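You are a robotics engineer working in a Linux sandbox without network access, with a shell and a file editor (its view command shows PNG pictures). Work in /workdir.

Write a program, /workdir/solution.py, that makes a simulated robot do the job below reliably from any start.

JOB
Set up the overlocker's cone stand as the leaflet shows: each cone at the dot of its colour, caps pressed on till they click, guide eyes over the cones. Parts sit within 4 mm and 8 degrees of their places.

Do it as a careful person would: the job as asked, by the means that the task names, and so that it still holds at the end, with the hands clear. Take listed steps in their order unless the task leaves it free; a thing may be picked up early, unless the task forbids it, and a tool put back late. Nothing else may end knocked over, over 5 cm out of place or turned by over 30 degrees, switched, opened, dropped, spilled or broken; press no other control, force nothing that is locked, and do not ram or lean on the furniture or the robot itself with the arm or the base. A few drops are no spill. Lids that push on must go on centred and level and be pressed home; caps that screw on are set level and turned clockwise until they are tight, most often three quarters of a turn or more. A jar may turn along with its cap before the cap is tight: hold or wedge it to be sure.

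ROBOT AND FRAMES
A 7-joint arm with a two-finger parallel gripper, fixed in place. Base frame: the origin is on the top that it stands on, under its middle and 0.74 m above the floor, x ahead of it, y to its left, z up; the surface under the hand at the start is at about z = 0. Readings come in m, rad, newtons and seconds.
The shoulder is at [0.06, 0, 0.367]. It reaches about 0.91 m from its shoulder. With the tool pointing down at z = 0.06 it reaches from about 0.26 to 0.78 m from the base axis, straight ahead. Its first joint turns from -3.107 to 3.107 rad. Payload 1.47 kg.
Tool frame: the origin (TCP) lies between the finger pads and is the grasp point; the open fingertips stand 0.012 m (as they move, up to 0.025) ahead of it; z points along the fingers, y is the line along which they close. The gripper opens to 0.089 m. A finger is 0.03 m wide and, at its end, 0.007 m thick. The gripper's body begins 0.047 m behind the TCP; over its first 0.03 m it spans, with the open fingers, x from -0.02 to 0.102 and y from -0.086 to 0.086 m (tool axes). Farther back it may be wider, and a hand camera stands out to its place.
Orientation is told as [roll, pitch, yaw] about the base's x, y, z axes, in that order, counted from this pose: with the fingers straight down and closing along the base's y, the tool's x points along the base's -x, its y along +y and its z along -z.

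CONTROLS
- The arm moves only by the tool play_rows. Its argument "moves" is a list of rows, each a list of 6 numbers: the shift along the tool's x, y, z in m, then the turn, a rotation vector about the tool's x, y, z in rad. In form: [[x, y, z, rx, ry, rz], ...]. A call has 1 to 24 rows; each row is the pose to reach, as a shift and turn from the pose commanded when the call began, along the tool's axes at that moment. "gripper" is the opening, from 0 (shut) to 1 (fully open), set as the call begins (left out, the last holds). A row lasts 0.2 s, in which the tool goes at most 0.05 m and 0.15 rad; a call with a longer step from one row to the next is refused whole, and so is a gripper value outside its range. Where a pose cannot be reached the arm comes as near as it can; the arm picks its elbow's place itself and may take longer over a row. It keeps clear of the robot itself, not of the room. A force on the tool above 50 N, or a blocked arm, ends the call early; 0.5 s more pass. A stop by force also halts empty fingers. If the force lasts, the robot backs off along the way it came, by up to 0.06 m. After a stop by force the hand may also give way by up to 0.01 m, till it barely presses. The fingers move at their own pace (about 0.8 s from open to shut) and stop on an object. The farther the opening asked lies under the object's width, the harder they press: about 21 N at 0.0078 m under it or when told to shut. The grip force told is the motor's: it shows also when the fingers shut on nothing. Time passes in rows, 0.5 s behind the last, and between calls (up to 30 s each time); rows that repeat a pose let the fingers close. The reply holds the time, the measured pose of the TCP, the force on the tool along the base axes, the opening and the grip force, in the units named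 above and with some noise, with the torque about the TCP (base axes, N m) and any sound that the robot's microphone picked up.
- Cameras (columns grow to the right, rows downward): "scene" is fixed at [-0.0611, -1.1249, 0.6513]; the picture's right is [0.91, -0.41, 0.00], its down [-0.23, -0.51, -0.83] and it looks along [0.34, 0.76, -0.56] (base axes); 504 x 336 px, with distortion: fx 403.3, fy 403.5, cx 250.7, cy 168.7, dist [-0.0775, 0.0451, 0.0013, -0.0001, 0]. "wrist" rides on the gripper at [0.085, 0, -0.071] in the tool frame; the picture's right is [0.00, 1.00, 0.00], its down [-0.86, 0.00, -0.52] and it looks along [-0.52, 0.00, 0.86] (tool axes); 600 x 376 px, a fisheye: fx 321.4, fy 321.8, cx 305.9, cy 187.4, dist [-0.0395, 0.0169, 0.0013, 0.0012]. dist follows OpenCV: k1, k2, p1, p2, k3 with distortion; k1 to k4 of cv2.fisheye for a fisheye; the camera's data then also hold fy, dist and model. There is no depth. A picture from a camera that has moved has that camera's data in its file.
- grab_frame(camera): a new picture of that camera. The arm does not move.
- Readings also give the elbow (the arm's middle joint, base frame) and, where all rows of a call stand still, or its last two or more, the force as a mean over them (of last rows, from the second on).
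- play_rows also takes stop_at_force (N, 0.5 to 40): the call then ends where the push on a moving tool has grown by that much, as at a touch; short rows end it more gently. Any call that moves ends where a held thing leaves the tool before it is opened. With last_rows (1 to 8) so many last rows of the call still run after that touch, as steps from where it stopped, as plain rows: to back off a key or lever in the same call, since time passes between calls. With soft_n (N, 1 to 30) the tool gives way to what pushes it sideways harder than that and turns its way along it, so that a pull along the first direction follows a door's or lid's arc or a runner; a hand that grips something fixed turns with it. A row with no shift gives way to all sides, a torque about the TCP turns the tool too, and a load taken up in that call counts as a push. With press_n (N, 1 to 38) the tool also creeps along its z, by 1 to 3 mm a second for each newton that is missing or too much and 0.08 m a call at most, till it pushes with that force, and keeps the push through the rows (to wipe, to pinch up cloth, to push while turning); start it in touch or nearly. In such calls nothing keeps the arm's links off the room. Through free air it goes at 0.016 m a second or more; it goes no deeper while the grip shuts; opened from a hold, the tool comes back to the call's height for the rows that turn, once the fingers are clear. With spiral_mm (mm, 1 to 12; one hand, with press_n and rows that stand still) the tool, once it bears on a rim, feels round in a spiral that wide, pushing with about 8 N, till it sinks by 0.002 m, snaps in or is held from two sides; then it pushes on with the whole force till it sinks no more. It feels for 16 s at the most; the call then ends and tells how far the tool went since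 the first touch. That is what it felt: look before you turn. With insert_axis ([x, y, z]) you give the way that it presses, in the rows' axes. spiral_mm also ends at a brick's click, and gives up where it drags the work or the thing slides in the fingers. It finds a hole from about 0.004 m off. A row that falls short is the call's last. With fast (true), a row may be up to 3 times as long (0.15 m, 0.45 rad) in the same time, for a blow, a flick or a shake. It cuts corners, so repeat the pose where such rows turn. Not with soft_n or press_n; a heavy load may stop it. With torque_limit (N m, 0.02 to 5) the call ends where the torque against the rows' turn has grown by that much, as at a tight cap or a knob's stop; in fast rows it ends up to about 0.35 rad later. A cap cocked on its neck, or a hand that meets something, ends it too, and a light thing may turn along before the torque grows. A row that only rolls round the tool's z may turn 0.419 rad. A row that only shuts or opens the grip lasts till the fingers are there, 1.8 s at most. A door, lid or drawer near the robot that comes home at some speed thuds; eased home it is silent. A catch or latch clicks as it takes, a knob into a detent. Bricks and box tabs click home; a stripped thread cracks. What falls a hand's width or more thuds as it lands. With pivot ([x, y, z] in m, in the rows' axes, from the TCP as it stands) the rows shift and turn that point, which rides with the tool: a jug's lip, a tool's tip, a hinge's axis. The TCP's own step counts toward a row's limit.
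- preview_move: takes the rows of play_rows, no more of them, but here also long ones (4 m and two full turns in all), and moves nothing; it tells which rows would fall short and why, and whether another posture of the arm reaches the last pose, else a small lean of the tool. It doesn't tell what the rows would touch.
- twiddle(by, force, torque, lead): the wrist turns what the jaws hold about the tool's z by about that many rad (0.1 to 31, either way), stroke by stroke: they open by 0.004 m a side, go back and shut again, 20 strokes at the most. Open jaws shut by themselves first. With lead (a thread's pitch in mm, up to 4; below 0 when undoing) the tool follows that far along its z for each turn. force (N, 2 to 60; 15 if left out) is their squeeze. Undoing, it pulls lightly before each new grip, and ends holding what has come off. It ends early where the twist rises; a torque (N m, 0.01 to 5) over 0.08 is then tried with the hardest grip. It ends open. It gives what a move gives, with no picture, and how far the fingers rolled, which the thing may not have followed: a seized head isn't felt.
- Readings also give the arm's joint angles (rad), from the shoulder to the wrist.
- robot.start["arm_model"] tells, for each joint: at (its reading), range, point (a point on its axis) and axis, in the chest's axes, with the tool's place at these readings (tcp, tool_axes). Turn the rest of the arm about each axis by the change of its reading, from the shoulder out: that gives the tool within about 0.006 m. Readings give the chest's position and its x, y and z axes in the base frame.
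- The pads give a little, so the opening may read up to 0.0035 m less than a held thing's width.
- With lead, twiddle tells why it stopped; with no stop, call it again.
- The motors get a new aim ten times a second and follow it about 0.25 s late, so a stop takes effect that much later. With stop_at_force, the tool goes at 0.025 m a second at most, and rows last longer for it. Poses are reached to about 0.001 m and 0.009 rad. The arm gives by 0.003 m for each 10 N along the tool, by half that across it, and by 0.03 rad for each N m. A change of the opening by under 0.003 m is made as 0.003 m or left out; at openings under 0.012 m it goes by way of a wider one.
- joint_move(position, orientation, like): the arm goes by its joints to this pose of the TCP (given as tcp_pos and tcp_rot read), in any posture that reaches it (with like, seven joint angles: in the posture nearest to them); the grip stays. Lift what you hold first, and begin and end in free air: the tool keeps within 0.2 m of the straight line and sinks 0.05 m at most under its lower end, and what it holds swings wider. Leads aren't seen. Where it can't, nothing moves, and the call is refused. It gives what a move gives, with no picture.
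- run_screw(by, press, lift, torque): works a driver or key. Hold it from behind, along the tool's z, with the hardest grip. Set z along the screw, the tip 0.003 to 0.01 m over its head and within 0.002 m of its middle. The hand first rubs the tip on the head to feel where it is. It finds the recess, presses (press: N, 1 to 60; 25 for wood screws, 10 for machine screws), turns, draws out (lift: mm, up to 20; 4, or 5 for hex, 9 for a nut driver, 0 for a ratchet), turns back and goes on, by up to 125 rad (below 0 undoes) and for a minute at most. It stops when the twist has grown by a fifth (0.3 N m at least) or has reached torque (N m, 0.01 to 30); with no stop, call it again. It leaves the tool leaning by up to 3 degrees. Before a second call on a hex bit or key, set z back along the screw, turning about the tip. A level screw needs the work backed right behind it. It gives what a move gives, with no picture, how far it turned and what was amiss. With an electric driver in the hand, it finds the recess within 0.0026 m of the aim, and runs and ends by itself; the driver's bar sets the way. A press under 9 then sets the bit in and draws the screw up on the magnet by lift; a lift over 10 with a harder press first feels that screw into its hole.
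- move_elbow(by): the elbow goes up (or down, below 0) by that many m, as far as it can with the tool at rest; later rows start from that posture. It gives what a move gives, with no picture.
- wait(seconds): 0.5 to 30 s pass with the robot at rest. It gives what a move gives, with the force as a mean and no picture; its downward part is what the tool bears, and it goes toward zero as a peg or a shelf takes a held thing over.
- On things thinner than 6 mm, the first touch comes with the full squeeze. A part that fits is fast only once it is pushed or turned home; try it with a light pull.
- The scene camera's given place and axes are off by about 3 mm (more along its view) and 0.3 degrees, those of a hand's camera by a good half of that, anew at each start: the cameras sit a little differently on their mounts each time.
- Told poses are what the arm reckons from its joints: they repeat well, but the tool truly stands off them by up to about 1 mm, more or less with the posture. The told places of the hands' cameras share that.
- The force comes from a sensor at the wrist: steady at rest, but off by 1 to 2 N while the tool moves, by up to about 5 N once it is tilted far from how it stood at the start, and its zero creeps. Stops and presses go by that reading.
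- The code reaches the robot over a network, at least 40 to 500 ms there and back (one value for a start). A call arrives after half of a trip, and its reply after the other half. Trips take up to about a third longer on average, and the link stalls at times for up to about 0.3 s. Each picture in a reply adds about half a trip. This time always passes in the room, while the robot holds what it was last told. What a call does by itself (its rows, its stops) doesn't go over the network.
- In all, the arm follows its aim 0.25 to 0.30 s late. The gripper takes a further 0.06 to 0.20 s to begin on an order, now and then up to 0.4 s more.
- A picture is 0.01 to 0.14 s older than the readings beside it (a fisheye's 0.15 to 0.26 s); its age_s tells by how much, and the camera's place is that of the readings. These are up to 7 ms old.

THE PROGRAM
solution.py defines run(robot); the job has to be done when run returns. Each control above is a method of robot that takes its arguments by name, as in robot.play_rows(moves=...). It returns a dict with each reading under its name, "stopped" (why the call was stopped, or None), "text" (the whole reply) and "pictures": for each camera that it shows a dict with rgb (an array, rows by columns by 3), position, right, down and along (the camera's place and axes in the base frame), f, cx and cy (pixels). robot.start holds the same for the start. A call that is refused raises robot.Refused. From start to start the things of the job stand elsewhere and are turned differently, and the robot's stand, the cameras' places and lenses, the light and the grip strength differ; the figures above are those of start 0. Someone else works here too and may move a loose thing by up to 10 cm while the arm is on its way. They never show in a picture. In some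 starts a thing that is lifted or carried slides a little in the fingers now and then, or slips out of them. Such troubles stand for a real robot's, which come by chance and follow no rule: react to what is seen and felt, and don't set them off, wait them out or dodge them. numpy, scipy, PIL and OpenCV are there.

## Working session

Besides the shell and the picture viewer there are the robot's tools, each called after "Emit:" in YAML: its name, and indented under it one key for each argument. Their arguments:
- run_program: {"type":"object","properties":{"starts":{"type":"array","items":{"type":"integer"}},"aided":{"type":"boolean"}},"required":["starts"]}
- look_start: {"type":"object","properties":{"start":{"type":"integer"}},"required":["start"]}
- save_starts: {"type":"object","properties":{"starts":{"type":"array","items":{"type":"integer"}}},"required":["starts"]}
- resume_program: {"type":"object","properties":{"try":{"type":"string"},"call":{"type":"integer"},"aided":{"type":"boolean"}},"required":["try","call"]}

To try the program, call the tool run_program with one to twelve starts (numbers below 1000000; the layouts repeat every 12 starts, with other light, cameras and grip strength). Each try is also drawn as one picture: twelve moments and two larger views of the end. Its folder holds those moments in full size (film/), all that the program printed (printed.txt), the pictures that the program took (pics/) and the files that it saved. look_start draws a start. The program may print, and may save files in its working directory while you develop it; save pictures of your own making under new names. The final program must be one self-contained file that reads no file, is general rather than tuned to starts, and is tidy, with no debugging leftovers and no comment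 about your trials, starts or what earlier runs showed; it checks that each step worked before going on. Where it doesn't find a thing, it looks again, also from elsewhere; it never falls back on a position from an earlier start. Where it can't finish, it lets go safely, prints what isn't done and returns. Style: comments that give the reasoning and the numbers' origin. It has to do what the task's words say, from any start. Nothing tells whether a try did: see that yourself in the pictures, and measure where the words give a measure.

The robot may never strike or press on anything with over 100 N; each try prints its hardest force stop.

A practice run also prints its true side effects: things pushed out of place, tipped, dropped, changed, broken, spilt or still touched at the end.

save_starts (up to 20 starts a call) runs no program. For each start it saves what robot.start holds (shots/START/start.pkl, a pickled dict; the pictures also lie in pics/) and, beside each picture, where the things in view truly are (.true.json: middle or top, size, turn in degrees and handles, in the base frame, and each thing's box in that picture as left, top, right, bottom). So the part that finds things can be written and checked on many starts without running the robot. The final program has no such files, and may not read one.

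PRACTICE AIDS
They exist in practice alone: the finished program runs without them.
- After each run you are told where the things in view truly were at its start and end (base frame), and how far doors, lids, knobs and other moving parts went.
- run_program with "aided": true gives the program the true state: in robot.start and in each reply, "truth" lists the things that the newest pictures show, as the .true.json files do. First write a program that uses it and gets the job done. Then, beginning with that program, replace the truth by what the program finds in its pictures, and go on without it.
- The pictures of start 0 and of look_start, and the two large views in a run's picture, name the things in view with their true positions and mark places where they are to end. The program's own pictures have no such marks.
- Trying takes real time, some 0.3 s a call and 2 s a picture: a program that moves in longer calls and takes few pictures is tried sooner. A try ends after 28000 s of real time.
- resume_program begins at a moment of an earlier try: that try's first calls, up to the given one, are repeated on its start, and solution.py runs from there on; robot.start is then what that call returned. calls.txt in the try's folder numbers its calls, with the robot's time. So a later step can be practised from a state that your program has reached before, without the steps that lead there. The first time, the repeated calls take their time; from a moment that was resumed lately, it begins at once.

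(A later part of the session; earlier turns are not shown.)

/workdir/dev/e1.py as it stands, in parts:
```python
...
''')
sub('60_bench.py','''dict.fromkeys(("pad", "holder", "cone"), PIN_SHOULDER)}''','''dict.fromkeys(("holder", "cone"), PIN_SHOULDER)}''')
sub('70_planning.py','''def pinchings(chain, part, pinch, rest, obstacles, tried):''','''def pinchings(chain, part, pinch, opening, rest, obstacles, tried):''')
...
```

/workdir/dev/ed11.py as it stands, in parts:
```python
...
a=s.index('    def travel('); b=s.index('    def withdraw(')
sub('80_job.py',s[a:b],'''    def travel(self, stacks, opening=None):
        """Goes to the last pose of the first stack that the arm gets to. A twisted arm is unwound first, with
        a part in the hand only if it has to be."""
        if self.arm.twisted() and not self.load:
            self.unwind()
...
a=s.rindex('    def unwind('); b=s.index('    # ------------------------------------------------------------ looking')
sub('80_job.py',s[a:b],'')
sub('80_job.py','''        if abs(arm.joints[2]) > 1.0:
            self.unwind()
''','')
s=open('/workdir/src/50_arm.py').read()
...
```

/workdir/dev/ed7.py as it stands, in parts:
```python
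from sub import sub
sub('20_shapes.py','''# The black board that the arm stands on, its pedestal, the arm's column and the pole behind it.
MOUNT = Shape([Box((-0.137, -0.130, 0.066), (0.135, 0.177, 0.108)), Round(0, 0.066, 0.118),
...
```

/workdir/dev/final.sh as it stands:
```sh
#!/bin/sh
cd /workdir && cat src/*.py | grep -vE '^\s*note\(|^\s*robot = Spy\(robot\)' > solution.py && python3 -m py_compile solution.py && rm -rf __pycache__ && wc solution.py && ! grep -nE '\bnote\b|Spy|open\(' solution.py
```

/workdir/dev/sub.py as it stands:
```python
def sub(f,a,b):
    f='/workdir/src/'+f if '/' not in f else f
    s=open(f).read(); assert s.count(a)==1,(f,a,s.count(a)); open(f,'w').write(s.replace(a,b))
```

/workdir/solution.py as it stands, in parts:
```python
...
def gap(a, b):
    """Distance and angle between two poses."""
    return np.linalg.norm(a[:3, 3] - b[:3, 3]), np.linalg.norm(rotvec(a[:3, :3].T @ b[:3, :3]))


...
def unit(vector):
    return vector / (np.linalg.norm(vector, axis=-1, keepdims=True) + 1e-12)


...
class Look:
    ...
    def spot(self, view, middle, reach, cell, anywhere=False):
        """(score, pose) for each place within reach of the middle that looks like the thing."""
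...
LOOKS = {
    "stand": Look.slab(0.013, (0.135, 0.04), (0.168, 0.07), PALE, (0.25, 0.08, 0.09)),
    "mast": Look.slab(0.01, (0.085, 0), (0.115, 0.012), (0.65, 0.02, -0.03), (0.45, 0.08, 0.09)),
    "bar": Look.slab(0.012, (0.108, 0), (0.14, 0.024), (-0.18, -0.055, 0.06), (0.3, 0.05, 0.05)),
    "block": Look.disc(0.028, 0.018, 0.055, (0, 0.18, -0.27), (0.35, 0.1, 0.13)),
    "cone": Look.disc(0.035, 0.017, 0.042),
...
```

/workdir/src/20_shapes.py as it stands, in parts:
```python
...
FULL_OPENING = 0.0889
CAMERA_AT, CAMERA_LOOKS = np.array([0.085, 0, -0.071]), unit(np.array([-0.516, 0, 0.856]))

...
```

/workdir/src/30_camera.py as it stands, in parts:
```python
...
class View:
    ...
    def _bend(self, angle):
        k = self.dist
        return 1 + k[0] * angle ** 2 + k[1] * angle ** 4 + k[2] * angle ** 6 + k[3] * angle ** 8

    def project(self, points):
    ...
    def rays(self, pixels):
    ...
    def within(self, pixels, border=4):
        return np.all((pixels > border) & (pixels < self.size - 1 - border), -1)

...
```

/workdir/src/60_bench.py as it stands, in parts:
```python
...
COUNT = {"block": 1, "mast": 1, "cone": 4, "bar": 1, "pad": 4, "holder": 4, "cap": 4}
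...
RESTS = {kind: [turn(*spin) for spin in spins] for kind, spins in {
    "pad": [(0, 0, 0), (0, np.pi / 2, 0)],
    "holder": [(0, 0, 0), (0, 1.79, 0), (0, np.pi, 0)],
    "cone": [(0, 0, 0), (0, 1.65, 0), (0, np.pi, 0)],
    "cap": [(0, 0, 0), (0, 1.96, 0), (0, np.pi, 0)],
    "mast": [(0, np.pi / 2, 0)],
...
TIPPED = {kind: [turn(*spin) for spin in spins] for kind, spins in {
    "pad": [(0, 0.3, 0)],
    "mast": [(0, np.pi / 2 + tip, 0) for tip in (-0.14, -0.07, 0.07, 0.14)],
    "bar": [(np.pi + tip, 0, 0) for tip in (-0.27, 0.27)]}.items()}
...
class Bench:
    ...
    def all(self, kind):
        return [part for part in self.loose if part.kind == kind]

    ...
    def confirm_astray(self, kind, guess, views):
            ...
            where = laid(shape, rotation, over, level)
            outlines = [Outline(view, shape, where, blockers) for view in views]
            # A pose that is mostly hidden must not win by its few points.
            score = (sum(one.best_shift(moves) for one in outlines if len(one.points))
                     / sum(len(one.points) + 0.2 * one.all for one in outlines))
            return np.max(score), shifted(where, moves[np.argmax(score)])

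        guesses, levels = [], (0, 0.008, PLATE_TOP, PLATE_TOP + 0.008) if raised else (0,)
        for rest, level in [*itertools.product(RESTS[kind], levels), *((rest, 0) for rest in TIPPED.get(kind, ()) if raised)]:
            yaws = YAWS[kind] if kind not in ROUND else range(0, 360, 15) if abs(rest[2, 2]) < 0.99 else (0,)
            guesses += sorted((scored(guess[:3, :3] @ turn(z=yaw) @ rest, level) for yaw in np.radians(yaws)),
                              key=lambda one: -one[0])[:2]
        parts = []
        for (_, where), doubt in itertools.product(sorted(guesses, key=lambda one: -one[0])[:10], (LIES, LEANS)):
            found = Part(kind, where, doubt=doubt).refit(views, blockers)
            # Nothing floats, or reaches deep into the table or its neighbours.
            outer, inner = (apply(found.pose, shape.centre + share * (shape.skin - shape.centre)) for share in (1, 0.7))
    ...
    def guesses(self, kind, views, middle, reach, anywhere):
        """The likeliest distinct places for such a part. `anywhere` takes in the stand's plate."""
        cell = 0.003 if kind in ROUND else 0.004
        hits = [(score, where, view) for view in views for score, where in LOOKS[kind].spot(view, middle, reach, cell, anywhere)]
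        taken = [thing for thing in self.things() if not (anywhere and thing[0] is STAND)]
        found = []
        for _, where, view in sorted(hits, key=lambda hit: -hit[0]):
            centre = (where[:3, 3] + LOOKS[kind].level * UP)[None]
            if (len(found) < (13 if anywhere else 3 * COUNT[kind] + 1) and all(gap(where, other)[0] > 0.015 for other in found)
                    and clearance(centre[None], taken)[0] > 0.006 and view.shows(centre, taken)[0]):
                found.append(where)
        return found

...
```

```bash
cd /workdir && dev/final.sh; awk 'length>125{print FILENAME": "FNR": "length}' solution.py; grep -n "truth\|print(" solution.py; cat src/30_camera.py src/35_spotting.py; python3 - <<'E'
import ast,re
src=open('/workdir/solution.py').read(); t=ast.parse(src)
names=[n.name for n in ast.walk(t) if isinstance(n,(ast.FunctionDef,ast.ClassDef))]
for n in t.body:
    if isinstance(n,ast.Assign):
        names+=[x.id for x in ast.walk(n.targets[0]) if isinstance(x,ast.Name)]
print('unused:',[n for n in set(names) if len(re.findall(r'\b'+n+r'\b',src))<2])
for f in ast.walk(t):
    if isinstance(f,ast.FunctionDef):
        st={x.id for x in ast.walk(f) if isinstance(x,ast.Name) and isinstance(x.ctx,ast.Store)}|{a.arg for a in f.args.args}
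        ld={x.id for x in ast.walk(f) if isinstance(x,ast.Name) and isinstance(x.ctx,ast.Load)}
        u=st-ld-{'_','self'}
        if u: print(f.name,u)
E
```

```text
  1920  13840 106403 solution.py
1338:def wide_open(load):
1346:    kind, hold, points = load.part.kind, load.hold, hull(wide_open(load))
1828:        arm.grip(wide_open(load))
solution.py: 1051: 126
solution.py: 1115: 129
solution.py: 1120: 127
1885:                print(f"{what}: {why}")
1912:        print(f"Giving up: {why}")
1920:    print("Not done: " + ", ".join(left) if left else "The cone stand is set up.")
# ---------------------------------------------------------------- pictures

class View:
    """One picture with its camera, and the (shape, pose) pairs of the hand that stand in it."""

    def __init__(self, picture, hand=()):
        left, _, right = np.linalg.svd(np.array([picture["right"], picture["down"], picture["along"]], float).T)
        self.told = pose(picture["position"], left @ right)
        self.pose = self.told
        self.focal = np.array([picture["f"], picture.get("fy", picture["f"])], float)
        self.middle = np.array([picture["cx"], picture["cy"]], float)
        self.dist = np.array(picture.get("dist", np.zeros(5)), float)
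        self.fisheye = picture.get("model") == "fisheye"
        self.rgb = np.asarray(picture["rgb"], np.float32)
        self.smooth = cv2.GaussianBlur(self.rgb, (0, 0), 0.6)
        # Brightness, red against green and blue against green, as logarithms: the difference between two
        # neighbouring places then depends neither on the light nor on the camera's colour cast.
        self.tones = np.log(self.smooth + 6) @ np.float32([[1 / 3, 1, 0], [1 / 3, -1, -1], [1 / 3, 0, 1]])
        self.size = np.array(self.rgb.shape[1::-1])
        self.hand = list(hand)
        # Grain: the median size of what a light blur takes away; edges are too few to count in it.
        self.grain = float(np.median(np.abs(self.rgb - cv2.GaussianBlur(self.rgb, (0, 0), 1.2))))

    @property
    def eye(self):
        return self.pose[:3, 3]

    def _bend(self, angle):
        k = self.dist
        return 1 + k[0] * angle ** 2 + k[1] * angle ** 4 + k[2] * angle ** 6 + k[3] * angle ** 8

    def project(self, points):
        x, y, z = np.moveaxis((np.asarray(points, float) - self.eye) @ self.pose[:3, :3], -1, 0)
        if self.fisheye:
            radius = np.hypot(x, y) + 1e-12
            angle = np.minimum(np.arctan2(radius, z), 1.5)
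            flat = np.stack([x, y], -1) * (angle * self._bend(angle) / radius)[..., None]
        else:
            x, y = np.clip([x, y] / np.maximum(z, 1e-6), -2, 2)
            k1, k2, p1, p2, k3 = self.dist
            r2 = x * x + y * y
            gain = 1 + k1 * r2 + k2 * r2 ** 2 + k3 * r2 ** 3
            flat = np.stack([x * gain + 2 * p1 * x * y + p2 * (r2 + 2 * x * x),
                             y * gain + p1 * (r2 + 2 * y * y) + 2 * p2 * x * y], -1)
        return flat * self.focal + self.middle

    def rays(self, pixels):
        flat = (np.asarray(pixels, float) - self.middle) / self.focal
        if self.fisheye:
            bent = np.linalg.norm(flat, axis=-1, keepdims=True) + 1e-12
            angle = bent
            for _ in range(8):
                angle = bent / self._bend(angle)
            local = np.concatenate([flat / bent * np.sin(angle), np.cos(angle)], -1)
        else:
            straight = cv2.undistortPoints(flat.reshape(-1, 1, 2), np.eye(3), self.dist).reshape(flat.shape)
            local = unit(np.concatenate([straight, np.ones_like(flat[..., :1])], -1))
        return local @ self.pose[:3, :3].T

    def on_level(self, pixels, z):
        """Where the pixels' rays meet the level plane at height z."""
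        rays = self.rays(pixels)
        return self.eye + rays * ((z - self.eye[2]) / np.minimum(rays[..., 2], -1e-3))[..., None]

    def within(self, pixels, border=4):
        return np.all((pixels > border) & (pixels < self.size - 1 - border), -1)

    def colours(self, pixels, image=None):
        pixels = np.asarray(pixels, np.float32)
        flat = pixels.reshape(-1, pixels.shape[-2], 2)
        out = cv2.remap(self.smooth if image is None else image, flat, None, cv2.INTER_LINEAR,
                        borderMode=cv2.BORDER_REPLICATE)
        return out.reshape(*pixels.shape[:-1], -1)

    def tone(self, points):
        return self.colours(self.project(points), self.tones)

    def shows(self, points, blockers=(), grow=0.001):
        """Which points lie in the picture with nothing known in front of them."""
        shown = self.within(self.project(points))
        # The camera sits up to 2.5 mm off its told place on the hand, so the fingers get that margin.
        shown[shown] = ~(hidden(points[shown], self.eye, self.hand, 0.0025)
                         | hidden(points[shown], self.eye, blockers, grow))
        return shown


# ---------------------------------------------------------------- fitting a shape to the edges in pictures

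class Outline:
    """The visible edge points of a shape at a pose in one view, with their normals in the picture."""

    def __init__(self, view, shape, where, blockers):
        self.pixel = np.linalg.norm(apply(where, shape.centre) - view.eye) / view.focal[0]
        points, tangents = shape.edges(apply(inverse(where), view.eye), 3 * self.pixel)
        self.all = len(points)
        shown = view.shows(apply(where, points), blockers)
        self.view, self.local = view, points[shown]
        self.points = apply(where, self.local)
        self.pixels = view.project(self.points)
        self.along = unit(view.project(self.points + 1e-4 * tangents[shown] @ where[:3, :3].T) - self.pixels)
        self.normals = self.along[:, ::-1] * [1, -1]

    def contrast(self, offsets):
        """Colour change per pixel across each edge point, at these offsets along its normal."""
        at = self.pixels[:, None] + offsets[:, None] * self.normals[:, None]
        step, side = 0.6 * self.normals[:, None], self.along[:, None]
        change = sum(self.view.colours(at + step + k * side) - self.view.colours(at - step + k * side)
                     for k in (-1, 0, 1))
        return np.sqrt((change ** 2).mean(-1)) / 3.6

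    def trust(self, contrast):
        """0 for what grain or soft shading gives, near 1 for a plain edge."""
        floor = 1.0 + 0.6 * self.view.grain
        return np.clip((contrast - floor) / (contrast + 2 * floor), 0, 1)

    def nearest_edges(self, reach):
        """For each point the offset to the likeliest edge within reach, and the trust in it."""
        offsets = np.arange(-reach - 0.5, reach + 0.51, 0.5)
        contrast = self.contrast(offsets)
        before, here, after = contrast[:, :-2], contrast[:, 1:-1], contrast[:, 2:]
        merit = self.trust(here) * ((here >= before) & (here > after)) * np.exp(-(offsets[1:-1] / reach) ** 2)
        rows, best = np.arange(len(merit)), merit.argmax(1)
        before, here, after = before[rows, best], here[rows, best], after[rows, best]
        fine = np.clip(0.5 * (before - after) / np.minimum(before - 2 * here + after, -1e-6), -0.5, 0.5)
        return offsets[best + 1] + 0.5 * fine, self.trust(here) * (merit[rows, best] > 0)

    def best_shift(self, moves):
        """Of these small shifts of the whole shape, the one that lays most of the outline on edges."""
        pixels = self.view.project(self.points + moves[:, None])
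        step = 0.8 * self.normals
        change = self.view.colours(pixels + step) - self.view.colours(pixels - step)
        return self.trust(np.sqrt((change ** 2).mean(-1)) / 1.6).sum(1)


class Fit:
    """A fitted pose. `support` is the share of the visible outline that lies on edges, `seen` the share of
    the outline that is visible, `spread` the covariance of shift and turn (base axes)."""

    def __init__(self, where, support=0.0, seen=0.0, spread=np.eye(6)):
        self.pose, self.support, self.seen, self.spread = where, support, seen, spread


def search(views, shape, guess, blockers, moves):
    """The guess, shifted by the one of `moves` that suits the pictures best."""
    outlines = [Outline(view, shape, guess, blockers) for view in views]
    score = sum(outline.best_shift(moves) for outline in outlines if len(outline.points))
    return shifted(guess, moves[np.argmax(score)]) if np.ndim(score) else guess


def grid(reach, step, a=(1, 0, 0), b=(0, 1, 0)):
    ticks = np.arange(-round(reach / step), round(reach / step) + 1) * step
    return np.array([i * np.asarray(a, float) + j * np.asarray(b, float) for i in ticks for j in ticks])


def fit(views, shape, guess, doubt, blockers=(), reaches=(4, 3, 2, 2, 1.5), axes=np.eye(3), pivot=(0, 0, 0)):
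    """Gauss-Newton fit of the pose to the edges. `doubt` holds the standard deviations of the guess, as the
    shift of the shape's point `pivot` and the turn, both along `axes`; a tiny one locks that freedom."""
    frame = np.kron(np.eye(2), axes)
    frame[3:, :3] = np.cross(np.eye(3), guess[:3, :3] @ pivot) @ axes
    stiffness = frame @ np.diag(np.asarray(doubt, float) ** -2) @ frame.T
    where, result = guess, Fit(guess)
    for reach in reaches:
        slopes, misses, trusts, plays, total = [], [], [], [], 0
        for view in views:
            outline = Outline(view, shape, where, blockers)
            total += outline.all
            if len(outline.points) < 4:
                continue
            # Close up, the shapes' own error of 0.6 mm is more than a pixel.
            play = max(1.0, 0.0006 / outline.pixel)
            miss, trust = outline.nearest_edges(np.round(2 * reach * play) / 2)
            by_shift = np.stack([((view.project(outline.points + 1e-5 * axis) - outline.pixels)
                                  * outline.normals).sum(1) / 1e-5 for axis in np.eye(3)], 1)
            slopes.append(np.c_[by_shift, np.cross(outline.points - where[:3, 3], by_shift)])
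            misses.append(miss)
            trusts.append(trust)
            plays.append(np.full(len(miss), play))
        if not slopes:
            return Fit(where)
        play, trust = np.concatenate(plays), np.concatenate(trusts)
        slope, miss = np.vstack(slopes) / play[:, None], np.concatenate(misses) / play
        off = np.r_[where[:3, 3] - guess[:3, 3], rotvec(where[:3, :3] @ guess[:3, :3].T)]
        step = np.zeros(6)
        for _ in range(5):
            # Edges are found to 0.25 px, but neighbours err alike: all points together count as 40 at most.
            weight = trust / (1 + ((miss - slope @ step) / (0.3 * reach)) ** 2) ** 2
            weight *= min(1, 40 / (weight.sum() + 1e-9)) / 0.25 ** 2
            normal = slope.T @ (slope * weight[:, None]) + stiffness
            step = np.linalg.solve(normal, slope.T @ (weight * miss) - stiffness @ off)
        where = pose(where[:3, 3] + step[:3], turn(*step[3:]) @ where[:3, :3])
        support = np.mean((trust > 0.1) & (np.abs(miss - slope @ step) < 1.0))
        result = Fit(where, support, len(miss) / total, np.linalg.inv(normal))
    return result


# ---------------------------------------------------------------- spotting things on the table

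class Look:
    """How a thing stands out from the table: pairs of points on it and beside it (its own x and y, at the
    height `level`), and the step in tone between them with its tolerance. With no step, any strong colour."""

    def __init__(self, level, inner, outer, step=None, tolerance=None, yaws=(0.0,)):
        self.level, self.inner, self.outer = level, np.array(inner, float), np.array(outer, float)
        self.step, self.tolerance, self.yaws = step, tolerance, yaws

    @classmethod
    def disc(cls, level, inner, outer, *tone):
        spokes = circle((0, 0, 0), 1, 0.5)[0]
        return cls(level, inner * spokes, outer * spokes, *tone)

    @classmethod
    def slab(cls, level, inner, outer, *tone):
        """From the half sizes of a rectangle on the thing and one around it; tried at every 4 degrees."""
        spots = [(x, side, 0) for x in np.linspace(-1, 1, 6) for side in (-1, 1)]
        ends = [(-1, 0, 0), (1, 0, 0)] * 2
        return cls(level, np.multiply(spots + ends, (*inner, 0)),
                   np.vstack([np.multiply(spots, (inner[0], outer[1], 0)), np.multiply(ends, (*outer, 0))]),
                   *tone, np.radians(np.arange(0, 180, 4)))

    def likeness(self, step, anywhere=False):
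        """From 0 to 1. With `anywhere`, a dark thing may also lie on the stand's pale plate."""
        if self.step is None:
            return np.clip((np.hypot(step[..., 1], step[..., 2]) - 0.3) / 0.2, 0, 1)
        miss = (step - np.float32(self.step)) / np.float32(self.tolerance)
        like = np.exp(-np.einsum("...i,...i", miss, miss))
        return np.maximum(like, self.likeness(step + np.float32(PALE))) if anywhere and self.step[0] < 0 else like

    def steps(self, view, where, blockers=()):
        """The steps in tone that the view shows round a thing standing at this pose."""
        inner, outer = (apply(where, points + self.level * UP) for points in (self.inner, self.outer))
        shown = view.shows(inner, blockers) & view.shows(outer, blockers)
        return (view.tone(inner) - view.tone(outer))[shown]

    def step_in(self, views, where, blockers=()):
        """The median of those steps in all the views; not a number if none shows them."""
        steps = np.vstack([self.steps(view, where, blockers) for view in views])
        return np.median(steps, 0) if len(steps) else np.full(3, np.nan)

    def spot(self, view, middle, reach, cell, anywhere=False):
        """(score, pose) for each place within reach of the middle that looks like the thing."""
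        margin = int(np.linalg.norm(self.outer, axis=1).max() / cell) + 2
        ticks = np.arange(-int(reach / cell) - margin, int(reach / cell) + margin + 1) * cell
        places = np.stack(np.meshgrid(middle[0] + ticks, middle[1] + ticks, self.level, indexing="ij"), -1)[:, :, 0]
        pixels = view.project(places)
        tones = view.colours(pixels, view.tones) * view.within(pixels, 0)[..., None]
        count = len(ticks) - 2 * margin

        def moved(by):
            i, j = margin + np.round(by[:2] / cell).astype(int)
            return tones[i:i + count, j:j + count]

        scores = np.array([np.mean([self.likeness(moved(turn(z=yaw) @ a) - moved(turn(z=yaw) @ b), anywhere)
                                    for a, b in zip(self.inner, self.outer)], 0) for yaw in self.yaws])
        score = ndimage.gaussian_filter(scores.max(0), 1)
        peaks = np.argwhere((score > 0.3) & (score == ndimage.maximum_filter(score, 9)))
        return [(score[i, j], pose(places[i + margin, j + margin] * [1, 1, 0], turn(z=self.yaws[scores[:, i, j].argmax()])))
                for i, j in peaks]


# The steps are medians over pictures of the kit in varied light; the tolerances cover their scatter.
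PALE = (0.36, 0.03, -0.07)
LOOKS = {
    "stand": Look.slab(0.013, (0.135, 0.04), (0.168, 0.07), PALE, (0.25, 0.08, 0.09)),
    "mast": Look.slab(0.01, (0.085, 0), (0.115, 0.012), (0.65, 0.02, -0.03), (0.45, 0.08, 0.09)),
    "bar": Look.slab(0.012, (0.108, 0), (0.14, 0.024), (-0.18, -0.055, 0.06), (0.3, 0.05, 0.05)),
    "block": Look.disc(0.028, 0.018, 0.055, (0, 0.18, -0.27), (0.35, 0.1, 0.13)),
    "cone": Look.disc(0.035, 0.017, 0.042),
    "pad": Look.disc(0.007, 0.016, 0.033, (-0.46, 0.03, 0.02), (0.2, 0.08, 0.08)),
    "holder": Look.disc(0.014, 0.007, 0.026, (-1.0, 0.02, 0), (0.45, 0.12, 0.12)),
    "cap": Look.disc(0.006, 0.007, 0.022, (0.36, 0.03, -0.04), (0.25, 0.08, 0.08)),
}
DOT, HOLE = Look.disc(PLATE_TOP, 0.003, 0.011), Look.disc(SOCKET_TOP, 0.002, 0.009)


def hue_of(step):
    """The hue of a step in tone, as an angle. Dots and thread give steps of 0.5 or more, grey things none."""
    return heading(step[1:]) if np.hypot(*step[1:]) > 0.2 else np.nan


def same_hue(a, b):
    """A cone's hue is within 10 degrees of its dot's, and the four colours are at least 60 degrees apart."""
    return abs(wrap(a - b)) < 0.5


unused: ['CAMERA_LOOKS', 'on_level', 'run']
```

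```bash
cd /workdir && grep -n "rays\b\|_bend\|CAMERA_LOOKS" src/*.py | cut -c1-120; sed -n '1051p;1115p;1120p' solution.py; cd dev && python3 - <<'E'
from sub import sub
import re
f='/workdir/src/30_camera.py'; s=open(f).read()
a=s.index('    def rays(self, pixels):'); b=s.index('    def within(self')
s=s[:a]+s[b:]
a=s.index('    def _bend(self, angle):'); b=s.index('    def project(self')
s=s[:a]+s[b:]
s=s.replace('''            flat = np.stack([x, y], -1) * (angle * self._bend(angle) / radius)[..., None]
''','''            k1, k2, k3, k4 = self.dist[:4]
            gain = 1 + k1 * angle ** 2 + k2 * angle ** 4 + k3 * angle ** 6 + k4 * angle ** 8
            flat = np.stack([x, y], -1) * (angle * gain / radius)[..., None]
''')
open(f,'w').write(s)
sub('20_shapes.py','CAMERA_AT, CAMERA_LOOKS = np.array([0.085, 0, -0.071]), unit(np.array([-0.516, 0, 0.856]))','CAMERA_AT = np.array([0.085, 0, -0.071])')
sub('60_bench.py','''        for rest, level in [*itertools.product(RESTS[kind], levels), *((rest, 0) for rest in TIPPED.get(kind, ()) if raised)]:''',
'''        tipped = [(rest, 0) for rest in TIPPED.get(kind, ()) if raised]
        for rest, level in [*itertools.product(RESTS[kind], levels), *tipped]:''')
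sub('60_bench.py','''        hits = [(score, where, view) for view in views for score, where in LOOKS[kind].spot(view, middle, reach, cell, anywhere)]
''','''        hits = [(score, where, view) for view in views
                for score, where in LOOKS[kind].spot(view, middle, reach, cell, anywhere)]
''')
sub('60_bench.py','''            if (len(found) < (13 if anywhere else 3 * COUNT[kind] + 1) and all(gap(where, other)[0] > 0.015 for other in found)
''','''            if (len(found) < (13 if anywhere else 3 * COUNT[kind] + 1)
                    and all(gap(where, other)[0] > 0.015 for other in found)
''')
E
cd /workdir && dev/final.sh; awk 'length>125' solution.py; cp -r src dev/src_final1; md5sum solution.py
```

```text
src/20_shapes.py:55:CAMERA_AT, CAMERA_LOOKS = np.array([0.085, 0, -0.071]), unit(np.array([-0.516, 0, 0.856]))
src/30_camera.py:28:    def _bend(self, angle):
src/30_camera.py:37:            flat = np.stack([x, y], -1) * (angle * self._bend(angle) / radius)[..., None]
src/30_camera.py:47:    def rays(self, pixels):
src/30_camera.py:53:                angle = bent / self._bend(angle)
src/30_camera.py:61:        """Where the pixels' rays meet the level plane at height z."""
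src/30_camera.py:62:        rays = self.rays(pixels)
src/30_camera.py:63:        return self.eye + rays * ((z - self.eye[2]) / np.minimum(rays[..., 2], -1e-3))[..., None]
src/80_job.py:63:        on top. Caught early, a move by the joints brings it back while the hand strays by only 1 or 2 
src/80_job.py:483:            strays = [part for part in bench.loose if part.astray and part.kind != "mast"]
src/80_job.py:485:            if not (any(map(self.shift, strays)) or any(map(self.drag, filter(bench.on_plate, strays))
        for rest, level in [*itertools.product(RESTS[kind], levels), *((rest, 0) for rest in TIPPED.get(kind, ()) if raised)]:
        hits = [(score, where, view) for view in views for score, where in LOOKS[kind].spot(view, middle, reach, cell, anywhere)]
            if (len(found) < (13 if anywhere else 3 * COUNT[kind] + 1) and all(gap(where, other)[0] > 0.015 for other in found)
  1903  13749 105512 solution.py
1321:def wide_open(load):
1329:    kind, hold, points = load.part.kind, load.hold, hull(wide_open(load))
1811:        arm.grip(wide_open(load))
c4186f8b01301c02b70b0c3b06cf912b  solution.py
```

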